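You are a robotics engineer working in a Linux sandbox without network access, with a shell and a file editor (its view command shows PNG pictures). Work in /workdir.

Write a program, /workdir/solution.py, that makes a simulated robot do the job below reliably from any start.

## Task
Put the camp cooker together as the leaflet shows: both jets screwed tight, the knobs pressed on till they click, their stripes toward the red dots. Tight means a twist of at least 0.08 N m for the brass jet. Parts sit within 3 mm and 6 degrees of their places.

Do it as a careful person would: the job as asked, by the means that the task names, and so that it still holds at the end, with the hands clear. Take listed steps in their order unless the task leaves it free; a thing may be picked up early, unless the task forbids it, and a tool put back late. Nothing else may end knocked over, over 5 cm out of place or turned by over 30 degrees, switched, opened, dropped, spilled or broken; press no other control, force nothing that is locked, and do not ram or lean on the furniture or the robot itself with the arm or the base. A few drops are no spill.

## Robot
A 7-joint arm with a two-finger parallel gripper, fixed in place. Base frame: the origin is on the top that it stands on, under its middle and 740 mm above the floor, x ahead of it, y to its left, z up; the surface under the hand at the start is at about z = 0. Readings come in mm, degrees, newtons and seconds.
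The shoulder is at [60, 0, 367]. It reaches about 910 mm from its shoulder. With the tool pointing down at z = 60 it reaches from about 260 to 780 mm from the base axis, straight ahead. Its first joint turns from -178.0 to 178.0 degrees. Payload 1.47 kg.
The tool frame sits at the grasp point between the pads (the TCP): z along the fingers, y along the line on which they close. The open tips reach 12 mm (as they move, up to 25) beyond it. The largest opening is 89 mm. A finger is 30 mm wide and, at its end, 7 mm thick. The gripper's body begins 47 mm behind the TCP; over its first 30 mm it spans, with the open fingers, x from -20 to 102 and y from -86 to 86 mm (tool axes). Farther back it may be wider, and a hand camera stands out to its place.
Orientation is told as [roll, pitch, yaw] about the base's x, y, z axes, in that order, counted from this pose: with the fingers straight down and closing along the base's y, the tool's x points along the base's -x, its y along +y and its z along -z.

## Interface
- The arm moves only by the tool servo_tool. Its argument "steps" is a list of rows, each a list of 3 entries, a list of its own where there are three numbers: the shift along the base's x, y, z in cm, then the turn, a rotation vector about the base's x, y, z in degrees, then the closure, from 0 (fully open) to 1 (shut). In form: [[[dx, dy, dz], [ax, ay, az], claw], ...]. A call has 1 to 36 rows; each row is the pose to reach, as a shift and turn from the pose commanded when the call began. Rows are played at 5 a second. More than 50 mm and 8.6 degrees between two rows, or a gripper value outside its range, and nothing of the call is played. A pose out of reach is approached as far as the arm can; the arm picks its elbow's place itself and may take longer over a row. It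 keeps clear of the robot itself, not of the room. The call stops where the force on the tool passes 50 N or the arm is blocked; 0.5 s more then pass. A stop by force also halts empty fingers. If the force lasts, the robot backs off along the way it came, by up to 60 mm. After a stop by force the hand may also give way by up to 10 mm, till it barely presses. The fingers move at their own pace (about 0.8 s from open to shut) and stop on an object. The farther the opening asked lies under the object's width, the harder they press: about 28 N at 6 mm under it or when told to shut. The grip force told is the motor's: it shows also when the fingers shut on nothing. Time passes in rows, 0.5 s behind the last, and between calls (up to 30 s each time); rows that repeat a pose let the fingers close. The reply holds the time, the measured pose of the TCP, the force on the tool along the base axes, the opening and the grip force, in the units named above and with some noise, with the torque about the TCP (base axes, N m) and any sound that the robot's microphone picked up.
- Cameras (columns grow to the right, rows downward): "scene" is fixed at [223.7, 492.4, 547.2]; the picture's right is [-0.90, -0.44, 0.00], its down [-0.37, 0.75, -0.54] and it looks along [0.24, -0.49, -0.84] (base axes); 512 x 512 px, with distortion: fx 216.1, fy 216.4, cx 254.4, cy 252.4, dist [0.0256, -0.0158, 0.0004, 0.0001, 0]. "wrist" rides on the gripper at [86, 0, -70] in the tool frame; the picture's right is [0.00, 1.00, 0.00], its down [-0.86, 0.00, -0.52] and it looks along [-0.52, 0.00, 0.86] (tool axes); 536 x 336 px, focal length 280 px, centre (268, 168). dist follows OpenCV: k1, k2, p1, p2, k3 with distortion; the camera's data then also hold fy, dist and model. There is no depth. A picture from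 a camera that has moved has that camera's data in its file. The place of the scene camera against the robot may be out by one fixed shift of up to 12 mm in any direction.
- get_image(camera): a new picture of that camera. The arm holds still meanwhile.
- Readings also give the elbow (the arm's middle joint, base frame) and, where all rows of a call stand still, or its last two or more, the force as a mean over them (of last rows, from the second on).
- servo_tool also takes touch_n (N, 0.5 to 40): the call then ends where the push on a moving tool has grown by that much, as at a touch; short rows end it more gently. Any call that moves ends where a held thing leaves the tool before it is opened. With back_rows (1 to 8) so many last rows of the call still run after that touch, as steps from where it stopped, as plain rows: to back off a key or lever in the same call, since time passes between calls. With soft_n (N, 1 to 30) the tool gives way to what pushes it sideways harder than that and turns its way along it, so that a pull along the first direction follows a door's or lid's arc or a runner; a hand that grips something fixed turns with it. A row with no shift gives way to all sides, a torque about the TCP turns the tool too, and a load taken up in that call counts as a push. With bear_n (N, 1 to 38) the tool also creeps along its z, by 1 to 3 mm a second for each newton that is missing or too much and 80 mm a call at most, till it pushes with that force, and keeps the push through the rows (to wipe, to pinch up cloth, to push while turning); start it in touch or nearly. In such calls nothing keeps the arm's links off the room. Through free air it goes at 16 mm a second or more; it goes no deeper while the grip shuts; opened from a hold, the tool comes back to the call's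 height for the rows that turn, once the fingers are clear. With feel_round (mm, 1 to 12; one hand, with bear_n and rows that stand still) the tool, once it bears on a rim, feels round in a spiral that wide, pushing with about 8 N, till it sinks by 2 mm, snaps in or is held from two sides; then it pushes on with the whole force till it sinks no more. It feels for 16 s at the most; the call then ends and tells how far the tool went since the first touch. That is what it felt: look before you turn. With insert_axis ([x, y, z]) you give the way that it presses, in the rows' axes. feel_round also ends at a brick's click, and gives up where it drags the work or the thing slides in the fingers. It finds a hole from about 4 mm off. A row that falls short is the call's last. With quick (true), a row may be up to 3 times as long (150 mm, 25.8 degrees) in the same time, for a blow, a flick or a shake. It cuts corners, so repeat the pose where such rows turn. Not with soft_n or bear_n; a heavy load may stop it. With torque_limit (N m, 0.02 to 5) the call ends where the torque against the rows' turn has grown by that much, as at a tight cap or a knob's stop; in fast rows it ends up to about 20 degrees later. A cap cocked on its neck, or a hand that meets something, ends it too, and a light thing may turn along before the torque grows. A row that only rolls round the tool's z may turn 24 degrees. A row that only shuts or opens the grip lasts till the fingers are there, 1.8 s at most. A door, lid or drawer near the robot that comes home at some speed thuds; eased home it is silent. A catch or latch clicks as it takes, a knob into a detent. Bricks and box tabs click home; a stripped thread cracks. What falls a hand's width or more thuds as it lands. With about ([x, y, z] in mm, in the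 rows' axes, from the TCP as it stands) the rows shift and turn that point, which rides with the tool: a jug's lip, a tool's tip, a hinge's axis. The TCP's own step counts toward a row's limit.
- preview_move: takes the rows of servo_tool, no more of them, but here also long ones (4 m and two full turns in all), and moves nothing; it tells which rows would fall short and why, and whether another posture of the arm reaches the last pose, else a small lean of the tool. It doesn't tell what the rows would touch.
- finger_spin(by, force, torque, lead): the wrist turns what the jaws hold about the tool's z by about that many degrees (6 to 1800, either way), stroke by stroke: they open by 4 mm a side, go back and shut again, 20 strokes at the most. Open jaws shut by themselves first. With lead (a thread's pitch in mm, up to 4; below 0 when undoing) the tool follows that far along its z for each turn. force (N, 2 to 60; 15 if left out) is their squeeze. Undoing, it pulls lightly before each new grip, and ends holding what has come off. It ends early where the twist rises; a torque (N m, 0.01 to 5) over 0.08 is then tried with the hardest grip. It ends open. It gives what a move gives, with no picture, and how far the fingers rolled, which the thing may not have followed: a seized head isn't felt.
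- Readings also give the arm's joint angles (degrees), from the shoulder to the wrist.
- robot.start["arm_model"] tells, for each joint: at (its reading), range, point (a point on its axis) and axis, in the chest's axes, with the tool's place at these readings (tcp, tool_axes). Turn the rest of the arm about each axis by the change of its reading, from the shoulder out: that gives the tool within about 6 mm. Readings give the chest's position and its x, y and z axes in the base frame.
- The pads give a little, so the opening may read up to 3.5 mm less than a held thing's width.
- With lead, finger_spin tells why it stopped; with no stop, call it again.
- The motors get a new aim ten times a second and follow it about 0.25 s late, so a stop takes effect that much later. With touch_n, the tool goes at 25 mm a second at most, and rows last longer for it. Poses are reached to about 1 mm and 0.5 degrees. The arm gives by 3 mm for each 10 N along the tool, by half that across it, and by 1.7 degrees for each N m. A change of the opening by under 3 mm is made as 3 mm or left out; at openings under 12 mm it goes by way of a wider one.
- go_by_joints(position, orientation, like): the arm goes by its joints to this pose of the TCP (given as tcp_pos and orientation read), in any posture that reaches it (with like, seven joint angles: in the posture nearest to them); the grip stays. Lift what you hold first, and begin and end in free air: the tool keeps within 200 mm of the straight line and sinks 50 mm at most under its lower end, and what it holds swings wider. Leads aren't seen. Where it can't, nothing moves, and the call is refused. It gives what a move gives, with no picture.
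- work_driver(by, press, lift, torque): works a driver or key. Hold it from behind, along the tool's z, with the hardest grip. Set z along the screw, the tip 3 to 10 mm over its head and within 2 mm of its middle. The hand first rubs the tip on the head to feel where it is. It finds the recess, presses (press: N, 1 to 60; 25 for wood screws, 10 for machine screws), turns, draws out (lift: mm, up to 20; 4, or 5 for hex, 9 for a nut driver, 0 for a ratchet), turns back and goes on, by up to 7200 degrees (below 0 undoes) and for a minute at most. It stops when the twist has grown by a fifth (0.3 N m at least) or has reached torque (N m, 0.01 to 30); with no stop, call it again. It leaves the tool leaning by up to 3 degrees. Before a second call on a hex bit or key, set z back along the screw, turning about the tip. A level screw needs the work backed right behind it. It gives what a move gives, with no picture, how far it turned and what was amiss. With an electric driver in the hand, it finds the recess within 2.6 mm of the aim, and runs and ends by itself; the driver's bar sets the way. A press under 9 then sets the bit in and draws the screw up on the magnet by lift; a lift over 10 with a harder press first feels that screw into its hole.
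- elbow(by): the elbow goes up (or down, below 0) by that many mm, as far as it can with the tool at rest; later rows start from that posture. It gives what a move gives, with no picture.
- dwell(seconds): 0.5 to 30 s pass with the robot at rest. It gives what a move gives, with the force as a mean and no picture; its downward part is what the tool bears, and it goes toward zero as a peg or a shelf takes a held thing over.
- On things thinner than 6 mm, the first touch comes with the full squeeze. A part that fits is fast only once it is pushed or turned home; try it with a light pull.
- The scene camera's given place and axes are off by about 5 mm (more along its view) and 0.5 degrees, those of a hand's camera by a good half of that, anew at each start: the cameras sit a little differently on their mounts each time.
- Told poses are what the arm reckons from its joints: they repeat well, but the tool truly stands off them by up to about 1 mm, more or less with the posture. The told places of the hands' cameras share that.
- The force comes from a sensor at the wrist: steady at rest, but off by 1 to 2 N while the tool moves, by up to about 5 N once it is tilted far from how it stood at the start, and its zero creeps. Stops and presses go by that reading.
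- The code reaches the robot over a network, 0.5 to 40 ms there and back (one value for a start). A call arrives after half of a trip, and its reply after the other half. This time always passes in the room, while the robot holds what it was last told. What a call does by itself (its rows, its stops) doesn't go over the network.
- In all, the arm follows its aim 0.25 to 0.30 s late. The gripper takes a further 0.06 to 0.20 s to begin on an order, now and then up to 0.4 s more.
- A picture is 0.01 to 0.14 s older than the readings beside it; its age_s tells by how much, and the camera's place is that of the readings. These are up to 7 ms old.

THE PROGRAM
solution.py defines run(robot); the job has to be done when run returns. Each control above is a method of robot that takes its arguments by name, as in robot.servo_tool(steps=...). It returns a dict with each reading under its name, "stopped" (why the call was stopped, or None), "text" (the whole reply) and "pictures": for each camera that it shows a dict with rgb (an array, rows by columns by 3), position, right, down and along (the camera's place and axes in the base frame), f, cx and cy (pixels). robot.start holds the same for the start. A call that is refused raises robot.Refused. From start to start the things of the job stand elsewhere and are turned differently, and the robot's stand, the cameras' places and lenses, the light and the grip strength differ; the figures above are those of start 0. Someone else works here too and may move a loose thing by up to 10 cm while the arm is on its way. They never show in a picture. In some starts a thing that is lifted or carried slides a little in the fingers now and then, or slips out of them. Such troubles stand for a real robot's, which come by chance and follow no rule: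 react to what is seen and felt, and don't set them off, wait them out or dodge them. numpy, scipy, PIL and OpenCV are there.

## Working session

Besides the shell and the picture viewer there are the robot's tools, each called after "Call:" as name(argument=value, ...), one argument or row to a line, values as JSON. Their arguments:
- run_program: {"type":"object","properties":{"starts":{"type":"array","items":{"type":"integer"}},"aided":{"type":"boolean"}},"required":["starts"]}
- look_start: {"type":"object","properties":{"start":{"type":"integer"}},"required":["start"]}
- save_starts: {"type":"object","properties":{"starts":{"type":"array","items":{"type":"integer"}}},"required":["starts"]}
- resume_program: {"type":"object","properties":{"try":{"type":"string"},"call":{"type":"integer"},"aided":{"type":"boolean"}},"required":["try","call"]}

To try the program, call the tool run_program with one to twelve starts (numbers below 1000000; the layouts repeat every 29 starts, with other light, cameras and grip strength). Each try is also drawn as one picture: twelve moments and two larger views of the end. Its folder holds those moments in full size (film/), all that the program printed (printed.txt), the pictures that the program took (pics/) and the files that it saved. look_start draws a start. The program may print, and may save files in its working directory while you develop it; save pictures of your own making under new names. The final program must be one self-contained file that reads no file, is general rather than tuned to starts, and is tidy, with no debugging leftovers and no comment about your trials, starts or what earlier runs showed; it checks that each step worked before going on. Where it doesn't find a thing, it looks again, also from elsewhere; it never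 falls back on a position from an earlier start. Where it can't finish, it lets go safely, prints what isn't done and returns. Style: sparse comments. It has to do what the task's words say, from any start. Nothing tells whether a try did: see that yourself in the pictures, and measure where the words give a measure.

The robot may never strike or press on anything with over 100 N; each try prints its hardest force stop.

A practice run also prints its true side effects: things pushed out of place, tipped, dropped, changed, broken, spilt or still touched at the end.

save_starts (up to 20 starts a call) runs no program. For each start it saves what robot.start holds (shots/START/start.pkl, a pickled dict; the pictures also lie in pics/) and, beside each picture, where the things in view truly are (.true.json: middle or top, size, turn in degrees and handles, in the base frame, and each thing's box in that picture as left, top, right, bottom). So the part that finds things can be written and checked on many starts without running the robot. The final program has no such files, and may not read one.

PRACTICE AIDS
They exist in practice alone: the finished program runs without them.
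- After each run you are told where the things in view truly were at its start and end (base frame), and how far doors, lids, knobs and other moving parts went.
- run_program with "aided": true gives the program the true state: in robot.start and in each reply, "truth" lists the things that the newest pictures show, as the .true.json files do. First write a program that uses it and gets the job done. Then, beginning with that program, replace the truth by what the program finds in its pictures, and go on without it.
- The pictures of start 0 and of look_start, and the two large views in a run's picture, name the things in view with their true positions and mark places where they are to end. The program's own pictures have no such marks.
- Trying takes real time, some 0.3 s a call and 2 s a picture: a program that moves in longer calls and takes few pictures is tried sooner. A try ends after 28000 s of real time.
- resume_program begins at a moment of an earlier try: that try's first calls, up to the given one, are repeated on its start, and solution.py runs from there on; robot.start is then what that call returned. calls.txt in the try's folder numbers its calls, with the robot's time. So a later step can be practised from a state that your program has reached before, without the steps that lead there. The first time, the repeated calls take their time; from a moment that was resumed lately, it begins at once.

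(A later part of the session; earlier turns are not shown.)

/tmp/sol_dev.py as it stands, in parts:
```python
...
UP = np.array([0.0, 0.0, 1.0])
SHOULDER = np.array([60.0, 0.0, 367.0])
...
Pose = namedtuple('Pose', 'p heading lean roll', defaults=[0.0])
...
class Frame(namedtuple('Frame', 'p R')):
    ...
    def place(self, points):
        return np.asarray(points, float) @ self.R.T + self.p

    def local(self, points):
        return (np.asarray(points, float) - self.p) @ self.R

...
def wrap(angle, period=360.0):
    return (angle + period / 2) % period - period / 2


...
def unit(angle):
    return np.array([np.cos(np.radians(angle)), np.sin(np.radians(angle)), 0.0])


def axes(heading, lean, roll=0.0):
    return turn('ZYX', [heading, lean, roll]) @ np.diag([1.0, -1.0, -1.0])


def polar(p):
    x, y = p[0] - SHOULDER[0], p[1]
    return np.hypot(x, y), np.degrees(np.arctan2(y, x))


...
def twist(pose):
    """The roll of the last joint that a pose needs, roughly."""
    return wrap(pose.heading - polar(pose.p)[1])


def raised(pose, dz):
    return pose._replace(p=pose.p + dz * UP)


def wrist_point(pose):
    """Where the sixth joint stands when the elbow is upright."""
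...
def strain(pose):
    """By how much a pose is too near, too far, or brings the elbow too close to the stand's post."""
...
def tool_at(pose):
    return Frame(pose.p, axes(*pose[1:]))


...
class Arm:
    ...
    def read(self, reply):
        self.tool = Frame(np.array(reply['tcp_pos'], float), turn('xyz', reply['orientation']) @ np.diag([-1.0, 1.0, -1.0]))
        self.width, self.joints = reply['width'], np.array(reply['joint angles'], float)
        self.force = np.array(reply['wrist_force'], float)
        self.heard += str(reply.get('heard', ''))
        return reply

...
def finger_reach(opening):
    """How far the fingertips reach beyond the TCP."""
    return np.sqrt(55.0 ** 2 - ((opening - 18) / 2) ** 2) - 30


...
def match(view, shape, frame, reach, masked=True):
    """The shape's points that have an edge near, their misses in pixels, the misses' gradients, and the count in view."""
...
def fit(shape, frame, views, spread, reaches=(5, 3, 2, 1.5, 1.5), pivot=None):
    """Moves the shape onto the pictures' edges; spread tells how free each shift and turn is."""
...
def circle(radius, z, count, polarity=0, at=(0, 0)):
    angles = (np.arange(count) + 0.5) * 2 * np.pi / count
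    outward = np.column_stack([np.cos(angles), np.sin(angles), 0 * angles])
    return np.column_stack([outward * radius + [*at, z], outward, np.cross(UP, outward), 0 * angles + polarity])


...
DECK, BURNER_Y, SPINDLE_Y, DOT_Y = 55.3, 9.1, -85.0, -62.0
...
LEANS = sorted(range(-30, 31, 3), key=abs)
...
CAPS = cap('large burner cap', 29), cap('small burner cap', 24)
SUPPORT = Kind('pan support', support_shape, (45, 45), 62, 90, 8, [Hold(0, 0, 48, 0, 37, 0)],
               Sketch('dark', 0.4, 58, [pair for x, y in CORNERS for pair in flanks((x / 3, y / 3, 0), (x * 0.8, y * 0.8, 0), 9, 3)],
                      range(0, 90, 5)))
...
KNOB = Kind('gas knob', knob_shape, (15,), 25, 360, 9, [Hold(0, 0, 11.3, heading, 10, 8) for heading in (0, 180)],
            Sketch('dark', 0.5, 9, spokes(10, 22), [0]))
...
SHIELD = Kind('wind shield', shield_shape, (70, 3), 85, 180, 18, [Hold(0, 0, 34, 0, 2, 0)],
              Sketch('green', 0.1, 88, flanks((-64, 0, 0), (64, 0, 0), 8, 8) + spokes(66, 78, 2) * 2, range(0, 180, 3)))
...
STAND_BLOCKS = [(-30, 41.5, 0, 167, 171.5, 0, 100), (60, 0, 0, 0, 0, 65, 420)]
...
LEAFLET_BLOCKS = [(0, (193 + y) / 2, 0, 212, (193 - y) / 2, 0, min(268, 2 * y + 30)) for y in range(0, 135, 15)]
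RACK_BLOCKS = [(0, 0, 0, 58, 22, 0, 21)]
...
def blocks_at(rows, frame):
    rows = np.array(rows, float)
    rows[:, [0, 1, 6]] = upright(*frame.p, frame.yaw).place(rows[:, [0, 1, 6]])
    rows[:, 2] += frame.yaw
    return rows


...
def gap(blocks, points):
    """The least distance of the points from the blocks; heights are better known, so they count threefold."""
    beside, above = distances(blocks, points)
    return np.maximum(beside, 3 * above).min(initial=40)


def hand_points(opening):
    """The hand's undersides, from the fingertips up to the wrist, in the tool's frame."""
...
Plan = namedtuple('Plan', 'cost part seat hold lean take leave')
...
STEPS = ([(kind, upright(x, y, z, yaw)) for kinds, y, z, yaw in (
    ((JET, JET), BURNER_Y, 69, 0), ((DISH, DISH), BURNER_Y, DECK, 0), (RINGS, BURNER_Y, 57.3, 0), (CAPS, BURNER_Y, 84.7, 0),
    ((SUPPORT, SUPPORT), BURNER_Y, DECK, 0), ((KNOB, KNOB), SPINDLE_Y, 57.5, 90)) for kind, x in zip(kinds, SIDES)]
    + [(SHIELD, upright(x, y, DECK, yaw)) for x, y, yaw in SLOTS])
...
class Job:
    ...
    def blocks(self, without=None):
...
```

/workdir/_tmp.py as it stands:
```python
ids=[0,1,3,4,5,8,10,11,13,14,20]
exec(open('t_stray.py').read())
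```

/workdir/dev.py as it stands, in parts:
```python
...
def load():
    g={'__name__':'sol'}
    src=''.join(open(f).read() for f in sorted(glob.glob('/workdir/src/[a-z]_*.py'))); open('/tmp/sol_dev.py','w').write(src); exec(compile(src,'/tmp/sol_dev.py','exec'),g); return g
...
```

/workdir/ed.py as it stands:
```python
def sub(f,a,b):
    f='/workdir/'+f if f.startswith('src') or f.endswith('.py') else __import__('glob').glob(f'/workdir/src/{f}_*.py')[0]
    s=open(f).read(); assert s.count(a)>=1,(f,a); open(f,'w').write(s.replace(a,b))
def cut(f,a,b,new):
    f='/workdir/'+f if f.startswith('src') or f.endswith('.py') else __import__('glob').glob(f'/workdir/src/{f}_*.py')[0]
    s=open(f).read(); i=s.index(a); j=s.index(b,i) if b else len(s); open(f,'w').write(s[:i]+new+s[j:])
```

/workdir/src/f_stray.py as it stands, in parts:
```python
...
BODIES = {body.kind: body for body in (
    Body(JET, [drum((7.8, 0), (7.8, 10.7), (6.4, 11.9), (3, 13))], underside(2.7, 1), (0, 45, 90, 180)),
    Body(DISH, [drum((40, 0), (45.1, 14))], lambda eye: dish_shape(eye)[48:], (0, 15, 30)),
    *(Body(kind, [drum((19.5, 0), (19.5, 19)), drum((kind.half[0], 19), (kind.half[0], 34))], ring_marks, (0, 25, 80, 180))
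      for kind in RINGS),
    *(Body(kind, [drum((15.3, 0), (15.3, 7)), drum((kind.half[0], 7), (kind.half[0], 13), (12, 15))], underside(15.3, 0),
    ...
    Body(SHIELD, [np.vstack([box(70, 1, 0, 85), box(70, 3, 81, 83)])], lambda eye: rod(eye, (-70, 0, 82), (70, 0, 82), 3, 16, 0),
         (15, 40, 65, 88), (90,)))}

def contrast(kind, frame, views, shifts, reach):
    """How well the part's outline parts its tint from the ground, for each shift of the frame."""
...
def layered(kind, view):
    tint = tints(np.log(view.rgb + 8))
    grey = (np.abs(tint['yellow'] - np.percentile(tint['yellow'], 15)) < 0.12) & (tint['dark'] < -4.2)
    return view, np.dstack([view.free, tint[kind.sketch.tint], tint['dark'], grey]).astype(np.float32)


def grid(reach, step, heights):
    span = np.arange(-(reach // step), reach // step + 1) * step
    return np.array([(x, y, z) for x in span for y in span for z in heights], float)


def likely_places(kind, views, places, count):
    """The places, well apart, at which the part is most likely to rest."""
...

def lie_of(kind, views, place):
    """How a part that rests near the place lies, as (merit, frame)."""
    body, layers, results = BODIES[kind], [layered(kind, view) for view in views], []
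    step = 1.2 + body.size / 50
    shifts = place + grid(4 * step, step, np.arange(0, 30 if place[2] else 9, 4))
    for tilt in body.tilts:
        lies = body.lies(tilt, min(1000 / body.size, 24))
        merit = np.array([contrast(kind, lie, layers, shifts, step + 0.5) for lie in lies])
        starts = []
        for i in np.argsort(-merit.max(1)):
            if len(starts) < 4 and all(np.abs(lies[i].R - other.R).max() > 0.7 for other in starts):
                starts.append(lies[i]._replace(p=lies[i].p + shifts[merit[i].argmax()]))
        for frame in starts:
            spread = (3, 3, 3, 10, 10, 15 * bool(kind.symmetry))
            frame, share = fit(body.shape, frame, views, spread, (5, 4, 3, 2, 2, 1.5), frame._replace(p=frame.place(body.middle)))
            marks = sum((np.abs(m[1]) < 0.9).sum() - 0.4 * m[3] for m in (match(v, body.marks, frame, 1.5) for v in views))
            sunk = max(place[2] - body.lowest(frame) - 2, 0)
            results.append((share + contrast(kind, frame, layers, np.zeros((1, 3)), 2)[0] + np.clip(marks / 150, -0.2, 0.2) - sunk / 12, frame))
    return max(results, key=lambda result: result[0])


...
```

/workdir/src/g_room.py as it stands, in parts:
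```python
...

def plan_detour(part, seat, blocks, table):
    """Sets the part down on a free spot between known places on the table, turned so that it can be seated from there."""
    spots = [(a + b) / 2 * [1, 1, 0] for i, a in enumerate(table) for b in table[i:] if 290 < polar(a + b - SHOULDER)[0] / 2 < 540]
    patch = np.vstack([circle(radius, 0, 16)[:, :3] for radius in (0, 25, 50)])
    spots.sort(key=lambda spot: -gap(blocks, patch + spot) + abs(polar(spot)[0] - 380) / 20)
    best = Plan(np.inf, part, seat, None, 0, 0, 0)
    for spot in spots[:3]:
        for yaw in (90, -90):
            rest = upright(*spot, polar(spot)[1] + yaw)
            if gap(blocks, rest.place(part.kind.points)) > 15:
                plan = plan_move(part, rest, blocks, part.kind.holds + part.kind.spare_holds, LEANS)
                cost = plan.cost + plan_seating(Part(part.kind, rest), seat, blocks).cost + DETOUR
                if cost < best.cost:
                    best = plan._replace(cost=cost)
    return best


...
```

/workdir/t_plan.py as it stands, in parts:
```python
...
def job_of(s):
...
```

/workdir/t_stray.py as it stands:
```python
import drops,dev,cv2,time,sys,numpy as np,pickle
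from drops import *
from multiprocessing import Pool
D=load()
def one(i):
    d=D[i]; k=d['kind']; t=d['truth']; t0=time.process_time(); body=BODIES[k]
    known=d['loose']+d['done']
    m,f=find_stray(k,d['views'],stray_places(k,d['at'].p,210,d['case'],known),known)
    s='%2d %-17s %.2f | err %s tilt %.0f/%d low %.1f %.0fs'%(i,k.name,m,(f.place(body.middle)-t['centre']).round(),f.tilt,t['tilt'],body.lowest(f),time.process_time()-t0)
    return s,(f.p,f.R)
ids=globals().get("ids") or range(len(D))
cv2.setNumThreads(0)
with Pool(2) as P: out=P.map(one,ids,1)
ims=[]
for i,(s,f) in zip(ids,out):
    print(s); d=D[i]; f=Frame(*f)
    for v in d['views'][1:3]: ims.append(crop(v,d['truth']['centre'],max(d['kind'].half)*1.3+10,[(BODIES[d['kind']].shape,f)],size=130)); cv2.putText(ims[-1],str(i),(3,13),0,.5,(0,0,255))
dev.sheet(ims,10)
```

```bash
cd /workdir && cp -r src src_bak1 && ./py <<'E'
from ed import *
# ---- stray places: also on top of things
cut('src/f_stray.py','def lie_of',None,'''def ground(case, points):
    return DECK * np.all(np.abs(case.local(points)[..., :2]) < [172, 105], axis=-1)


def lie_of(kind, views, place, floor):
    """How a part that rests near the place lies, as (merit, frame)."""
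    body, layers, results = BODIES[kind], [layered(kind, view) for view in views], []
    step = 1.2 + body.size / 50
    shifts = place + grid(4 * step, step, np.arange(max(floor - place[2], -20), 25 if place[2] else 9, 4))
    for tilt in body.tilts:
        lies = body.lies(tilt, min(1000 / body.size, 24))
        merit = np.array([contrast(kind, lie, layers, shifts, step + 0.5) for lie in lies])
        starts = []
        for i in np.argsort(-merit.max(1)):
            if len(starts) < 4 and all(np.abs(lies[i].R - other.R).max() > 0.7 for other in starts):
                starts.append(lies[i]._replace(p=lies[i].p + shifts[merit[i].argmax()]))
        for frame in starts:
            spread = (3, 3, 3, 10, 10, 15 * bool(kind.symmetry))
            frame, share = fit(body.shape, frame, views, spread, (5, 4, 3, 2, 2, 1.5), frame._replace(p=frame.place(body.middle)))
            marks = sum((np.abs(m[1]) < 0.9).sum() - 0.4 * m[3] for m in (match(v, body.marks, frame, 1.5) for v in views))
            sunk = max(floor - body.lowest(frame) - 2, 0)
            tint = contrast(kind, frame, layers, np.zeros((1, 3)), 2)[0]
            results.append((share + tint + np.clip(marks / 150, -0.2, 0.2) - sunk / 12, frame))
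    return max(results, key=lambda result: result[0])


def stray_places(kind, point, reach, case, known):
    """Where a part may have come to rest: on the table, the cooker or a tall part, but not where its like is known to be."""
    places = point * [1, 1, 0] + grid(reach, 3 + BODIES[kind].size / 16, [0])
    places[:, 2] = ground(case, places)
    places = places[((places[:, 0] > 137) | (np.abs(places[:, 1] - 42) > 170)) & (polar(places.T)[0] < 720) & (places[:, 0] > -100)]
    perches = []
    for other in known:
        apart = np.linalg.norm((places - other.frame.p)[:, :2], axis=1)
        if other.kind in (SUPPORT, SHIELD) and BODIES[kind].size > 40:
            perches += [[x, y, other.frame.p[2] + other.kind.height] for x, y, _ in places[apart < 60]]
        if other.kind.sketch.tint == kind.sketch.tint and (other.kind is kind or other.kind in (*CAPS, KNOB)):
            places = places[apart > max(min(other.kind.half), 12)]
    return np.vstack([places, *perches])


def find_stray(kind, views, point, reach, case, known):
    """The likeliest frame, within reach of the point, of a part that is none of the known ones, as (merit, frame)."""
    middle, places = BODIES[kind].middle, stray_places(kind, point, reach, case, known)
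    found = [lie_of(kind, views, place, ground(case, place)) for place in likely_places(kind, views, places, 3)]
    found = [(merit, frame) for merit, frame in found
             if all(np.linalg.norm(frame.place(middle) - other.frame.place(middle)) > 13 for other in known if other.kind is kind)]
    return max(found, key=lambda result: result[0], default=(0, None))
''')
sub('src/f_stray.py','(15, 40, 65, 88), (90,))','(2, 20, 45, 68, 88), (90,))')
sub('t_stray.py',"stray_places(k,d['at'].p,210,d['case'],known),known)","d['at'].p,210,d['case'],known)")

# ---- planning
sub('g','''def plan_detour(part, seat, blocks, table):
    """Sets the part down on a free spot between known places on the table, turned so that it can be seated from there."""
    spots = [(a + b) / 2 * [1, 1, 0] for i, a in enumerate(table) for b in table[i:] if 290 < polar(a + b - SHOULDER)[0] / 2 < 540]
    patch = np.vstack([circle(radius, 0, 16)[:, :3] for radius in (0, 25, 50)])
    spots.sort(key=lambda spot: -gap(blocks, patch + spot) + abs(polar(spot)[0] - 380) / 20)
    best = Plan(np.inf, part, seat, None, 0, 0, 0)
    for spot in spots[:3]:
''','''def free_spots(table, blocks):
    """Spots between known places on the table, the roomiest and handiest first, as (cost, spot)."""
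    spots = [(a + b) / 2 * [1, 1, 0] for i, a in enumerate(table) for b in table[i:] if 290 < polar(a + b - SHOULDER)[0] / 2 < 600]
    patch = np.vstack([circle(radius, 0, 16)[:, :3] for radius in (0, 25, 50)])
    return sorted(((40 - gap(blocks, patch + spot) + abs(polar(spot)[0] - 380) / 20, spot) for spot in spots), key=lambda s: s[0])


def plan_detour(part, seat, blocks, table):
    """Sets the part down on a free spot, turned so that it can be seated from there."""
    best = Plan(np.inf, part, seat, None, 0, 0, 0)
    for _, spot in free_spots(table, blocks)[:3]:
''')
open('src/g_stray.py','w').write('''

# ---------------------------------------------------------------- setting a fallen part right

# A regrip: the pose that takes a part, its width there, and the lean and twist at which to leave it.
Regrip = namedtuple('Regrip', 'cost pose width lean twist')
WALL, WALL_Y = 172.0, -40.0


def awkwardness(pose, opening, blocks):
    """Infinite where the arm can't take the pose or the hand has no room."""
    if strain(pose) > 20 or abs(twist(pose)) > 155 - 1.5 * max(abs(pose.lean) - 30, 0):
        return np.inf
    room = gap(blocks, tool_at(pose).place(hand_points(opening)))
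    return strain(pose) + (twist(pose) / 90) ** 2 + max(0, 10 - room) ** 2 / 5 if room > 0.5 else np.inf


def lowest(pose, points):
    return tool_at(pose).place(points)[:, 2].min()


def plan_regrip(part, blocks):
    """Takes the part across its waist, so that a change of lean stands it up; failing that, by its ends, to move it clear."""
    (kind, frame), best = part, Regrip(np.inf, None, 0, 0, 0)
    body, hold, axis = BODIES[kind], (kind.spare_holds + kind.holds)[0], frame.R[:, 2]
    corners, floor = frame.place(body.corners), max(body.lowest(frame), 0) + 1.5
    for heading in frame.yaw + np.arange(0, 360, 90 if kind is SUPPORT else 5):
        across, ahead = axes(heading, 0)[:, 1], unit(heading)
        askew, tilt = np.degrees(np.arcsin(abs(axis @ across))), np.degrees(np.arctan2(axis @ ahead, axis[2]))
        by_ends = abs(axis @ ahead) < 0.1 and askew > 45 and body.size < 60
        if askew > 15 and not by_ends:
            continue
        waist = frame.place(body.middle if by_ends else (hold.tips + 6.5) * UP) + hold.y * across
        width = np.ptp(corners @ across) if by_ends else hold.width
        tips = [(x, 0, finger_reach(width)) for x in (-15, 15)]
        turned = wrap(heading - np.degrees(np.arctan2(axis[1], axis[0]))) if 20 < frame.tilt < 160 else 180 * (tilt < 0)
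        for lean in LEANS if by_ends else range(-60, 36, 5):
            leave = lean if by_ends else np.clip(lean - tilt, -65, 35)
            left = abs(tilt - lean + leave)
            for x in range(-10, 11, 5):
                pose = Pose(waist - axes(heading, lean) @ [x, 0, finger_reach(width) - 6.5], heading, lean)
                lift = max(floor - lowest(pose, tips), 0)
                pose = raised(pose, lift)
                held, leaving = tool_at(pose).local(corners), pose._replace(lean=leave)
                fall = max(lowest(leaving, held) - lowest(leaving, tips), 0)
                cost = (40 if by_ends else (askew / 4) ** 2 + left / 4 + 8 * (left > 40)) + lift ** 2 + fall / 2 + (x / 8) ** 2
                cost += (lean / 30) ** 2 + (leave / 40) ** 2 + 6 * (leave > 25)
                if lift < 3.5 and cost < best.cost:
                    cost += awkwardness(pose, width + 14, blocks)
                    if cost < best.cost:
                        best = Regrip(cost, pose, width, leave, np.clip(turned, -110, 110) * (left > 20 or by_ends))
    return best


def plan_rest(start, lean, turned, points, blocks, table):
    """A pose, at the lean and about the twist, in which the points of hand and load meet the table on a free spot."""
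    best = np.inf, None
    for cost, spot in free_spots(table, blocks):
        for change in (0, 20, -20, 40, -40, 60, -60):
            pose = Pose(spot, polar(spot)[1] + turned + change, lean)
            pose = raised(pose, -lowest(pose, points))
            total = cost / 2 + np.linalg.norm(spot - start) / 40 + abs(change) / 10
            if total < best[0] and gap(blocks, tool_at(pose).place(points)) > 12:
                best = min(best, (total + awkwardness(pose, 60, blocks), pose), key=lambda b: b[0])
    return best[1]


def plan_edge_grip(frame, blocks):
    """The pose that spans a flat shield from edge to edge, as (cost, pose, side); side is 1 where the bead is on its left."""
    options = []
    for side in (1, -1):
        heading = np.degrees(np.arctan2(frame.R[1, 2], frame.R[0, 2])) - 90 * side
        for along in (0, 20, -20, 40, -40):
            p = frame.place([along, 0, 42.5])
            pose = Pose(np.array([*p[:2], (p[2] - 2) * (p[2] > 6) + finger_reach(89)]), heading, 0.0)
            options.append((awkwardness(raised(pose, 2), 97, blocks) + abs(along) / 5, pose, side))
    return options


def wall_pose(case, side):
    """The pose that leans a shield, held by its edges, against a side wall of the cooker."""
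    pose = Pose(case.place([side * (WALL + 28), WALL_Y, 11]), case.yaw + 90, 0.0, 58.0 * side)
    return pose._replace(p=tool_at(pose).place([0, -side * 42.5, -12.5]))


def wall_room(case, side, blocks):
    pose = wall_pose(case, side)
    return min(gap(blocks, tool_at(pose).place(hand_points(89)) + side * out * case.R[:, 0]) for out in (0, 30)) - strain(pose)
''')
E
./py <<'E'
import dev,pickle,numpy as np
S=dev.load(); globals().update({k:v for k,v in S.items() if not k.startswith('__')})
T=pickle.load(open('truth.pkl','rb'))
print(open('t_plan.py').read()[:900])
print([(t['name'],t['centre'],t['yaw'],t['size']) for t in T[3] if t['name'] not in [k.name for k in BODIES]])
E
```

```text
import pickle,dev,sys,numpy as np
S=dev.load(); globals().update({k:v for k,v in S.items() if not k.startswith('__')})
T=pickle.load(open('truth.pkl','rb')); K={k.name:k for k,_ in STEPS}
only=sys.argv[1] if len(sys.argv)>1 else ''
def job_of(s):
    job=Job.__new__(Job); job.loose=[]; job.done=[]; job.leaflet=None
    for t in T[s]:
        f=upright(*t['centre'][:2],0,t['yaw'])
        if t['name']=='cooker case': job.case=f*upright(-6,0)
        elif 'leaflet' in t['name']: job.leaflet=f*upright(0,-96)
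        elif t['name'] in K: job.loose.append(Part(K[t['name']],f*upright(0,0,6*(K[t['name']] is SHIELD),90*(K[t['name']] is KNOB))))
    job.table=[p.frame.p for p in job.loose]; job.rack=[p.frame for p in job.loose if p.kind is SHIELD]
    return job
if __name__=='__main__':
  for s in range(20):
    job=job_of(s); out=[]
    for kind,seat in STEPS:
        if only in kind.name:
     
[('cooker case', [377.0, 146.0, 39.0], -97.0, [356.0, 210.0, 77.0]), ('cooker leaflet', [650.0, 112.0, 133.0], -96.0, [420.0, 193.0, 265.0]), ('shield rack', [432.0, 494.0, 13.0], -88.0, [114.0, 154.0, 26.0])]
```

```bash
cd /workdir && ./py <<'E'
src=open('t_plan.py').read().split("if __name__")[0]; exec(src)
for s in range(20):
    job=job_of(s); job.loose=[p for p in job.loose if p.kind is SHIELD]; job.done=STEPS[:12]
    B=job.blocks(); o=[]
    for side in (1,-1):
        p=wall_pose(job.case,side); rb=np.vstack([blocks_at(RACK_BLOCKS,f) for f in job.rack]+[blocks_at(SHIELD.blocks,f) for f in job.rack]+[np.array(STAND_BLOCKS,float),blocks_at(LEAFLET_BLOCKS,job.leaflet)])
        push=Pose(job.case.place([side*215,WALL_Y,25]),job.case.yaw+90-90*side,0); st=Pose(job.case.place([side*186,WALL_Y,85]),job.case.yaw+90,0)
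        o.append('room %4.0f r%3.0f b%4.0f tw%4.0f wr%4.0f | push %3.0f %4.0f str %2.0f'%(wall_room(job.case,side,rb),*polar(p.p),twist(p),polar(wrist_point(p))[0],gap(rb,tool_at(push).place(hand_points(60))),twist(push),strain(st)))
    print('%2d'%s,*o,sep='   ')
E
```

```text
 0   room   20 r160 b -23 tw  15 wr 246 | push  -8  -66 str 62   room   25 r368 b  57 tw -65 wr 521 | push  40   23 str  0
 1   room   40 r225 b -27 tw  10 wr 277 | push  35  -73 str  0   room  -20 r402 b  40 tw -57 wr 542 | push  -6   31 str  0Traceback (most recent call last):
  File "/workdir/_tmp.py", line 6, in <module>
    p=wall_pose(job.case,side); rb=np.vstack([blocks_at(RACK_BLOCKS,f) for f in job.rack]+[blocks_at(SHIELD.blocks,f) for f in job.rack]+[np.array(STAND_BLOCKS,float),blocks_at(LEAFLET_BLOCKS,job.leaflet)])
                                                                                                                                                                       ~~~~~~~~~^^^^^^^^^^^^^^^^^^^^^^^^^^^^
  File "/tmp/sol_dev.py", line 884, in blocks_at
    rows[:, [0, 1, 6]] = upright(*frame.p, frame.yaw).place(rows[:, [0, 1, 6]])
                                  ^^^^^^^
AttributeError: 'NoneType' object has no attribute 'p'
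```

```bash
cd /workdir && ./py <<'E'
src=open('t_plan.py').read().split("if __name__")[0]; exec(src)
for s in range(20):
    job=job_of(s); job.loose=[p for p in job.loose if p.kind is SHIELD]; job.done=STEPS[:12]
    B=job.blocks(); o=[]
    for side in (1,-1):
        p=wall_pose(job.case,side); rb=np.vstack([blocks_at(RACK_BLOCKS,f) for f in job.rack]+[blocks_at(SHIELD.blocks,f) for f in job.rack]+[np.array(STAND_BLOCKS,float)]+([blocks_at(LEAFLET_BLOCKS,job.leaflet)] if job.leaflet else []))
        push=Pose(job.case.place([side*215,WALL_Y,25]),job.case.yaw+90-90*side,0); st=Pose(job.case.place([side*186,WALL_Y,85]),job.case.yaw+90,0)
        o.append('room %4.0f r%3.0f b%4.0f tw%4.0f wr%4.0f | push %3.0f %4.0f str %2.0f'%(wall_room(job.case,side,rb),*polar(p.p),twist(p),polar(wrist_point(p))[0],gap(rb,tool_at(push).place(hand_points(60))),twist(push),strain(st)))
    print('%2d'%s,*o,sep='   ')
E
```

```text
 0   room   20 r160 b -23 tw  15 wr 246 | push  -8  -66 str 62   room   25 r368 b  57 tw -65 wr 521 | push  40   23 str  0
 1   room   40 r225 b -27 tw  10 wr 277 | push  35  -73 str  0   room  -20 r402 b  40 tw -57 wr 542 | push  -6   31 str  0
 2   room   40 r225 b -42 tw  37 wr 341 | push  16  -48 str  0   room   23 r299 b  48 tw -53 wr 437 | push  40   34 str  0
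 3   room   40 r257 b  -7 tw  -0 wr 268 | push  40  -84 str  0   room  -18 r457 b  49 tw -56 wr 594 | push  -3   32 str  0
 4   room   -9 r148 b   1 tw -12 wr 176 | push  -9  -92 str 74   room   -3 r432 b  59 tw -70 wr 591 | push   3   18 str  0
 5   room   40 r245 b -39 tw  43 wr 370 | push  40  -43 str  0   room    3 r275 b  53 tw -49 wr 409 | push  13   37 str  0
 6   room   40 r202 b -37 tw  33 wr 314 | push   8  -51 str 21   room   -3 r314 b  54 tw -58 wr 459 | push  21   30 str  0
 7   room  -20 r473 b  55 tw 127 wr 605 | push  -3   35 str  0   room   40 r282 b   3 tw 179 wr 285 | push  40  -85 str  0
 8   room   40 r222 b -28 tw  27 wr 317 | push  40  -57 str  1   room   -3 r339 b  53 tw -54 wr 477 | push   4   33 str  0
 9   room   40 r217 b -29 tw  30 wr 320 | push  37  -54 str  6   room  -16 r325 b  56 tw -55 wr 465 | push  -1   33 str  0
10   room   40 r278 b -45 tw  33 wr 378 | push  40  -53 str  0   room  -21 r325 b  32 tw -44 wr 445 | push  -5   43 str  0
11   room   40 r203 b  -7 tw   8 wr 256 | push  40  -75 str 20   room   -8 r402 b  61 tw -60 wr 547 | push -20   28 str  0
12   room   40 r184 b -18 tw  18 wr 267 | push  23  -65 str 39   room   -3 r365 b  61 tw -61 wr 513 | push   4   27 str  0
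13   room   40 r269 b  -2 tw   4 wr 290 | push  40  -80 str  0   room  -22 r447 b  55 tw -53 wr 579 | push  -9   35 str  0
14   room   40 r235 b -38 tw  33 wr 341 | push  35  -52 str  0   room   -3 r317 b  47 tw -52 wr 452 | push -16   36 str  0
15   room   40 r239 b -50 tw  46 wr 369 | push  34  -40 str  0   room   -3 r265 b  47 tw -51 wr 402 | push  -7   36 str  0
16   room   40 r217 b -35 tw  34 wr 327 | push  27  -51 str  6   room   -3 r313 b  54 tw -55 wr 454 | push  26   33 str  0
17   room   40 r307 b -18 tw  25 wr 382 | push  40  -61 str  0   room   -1 r373 b  49 tw -42 wr 484 | push  27   45 str  0
18   room   40 r268 b  -6 tw   7 wr 299 | push  40  -77 str  0   room   -3 r434 b  53 tw -52 wr 566 | push  18   36 str  0
19   room   40 r207 b -31 tw  28 wr 307 | push  25  -56 str 16   room   15 r333 b  54 tw -57 wr 476 | push  40   31 str  0
```

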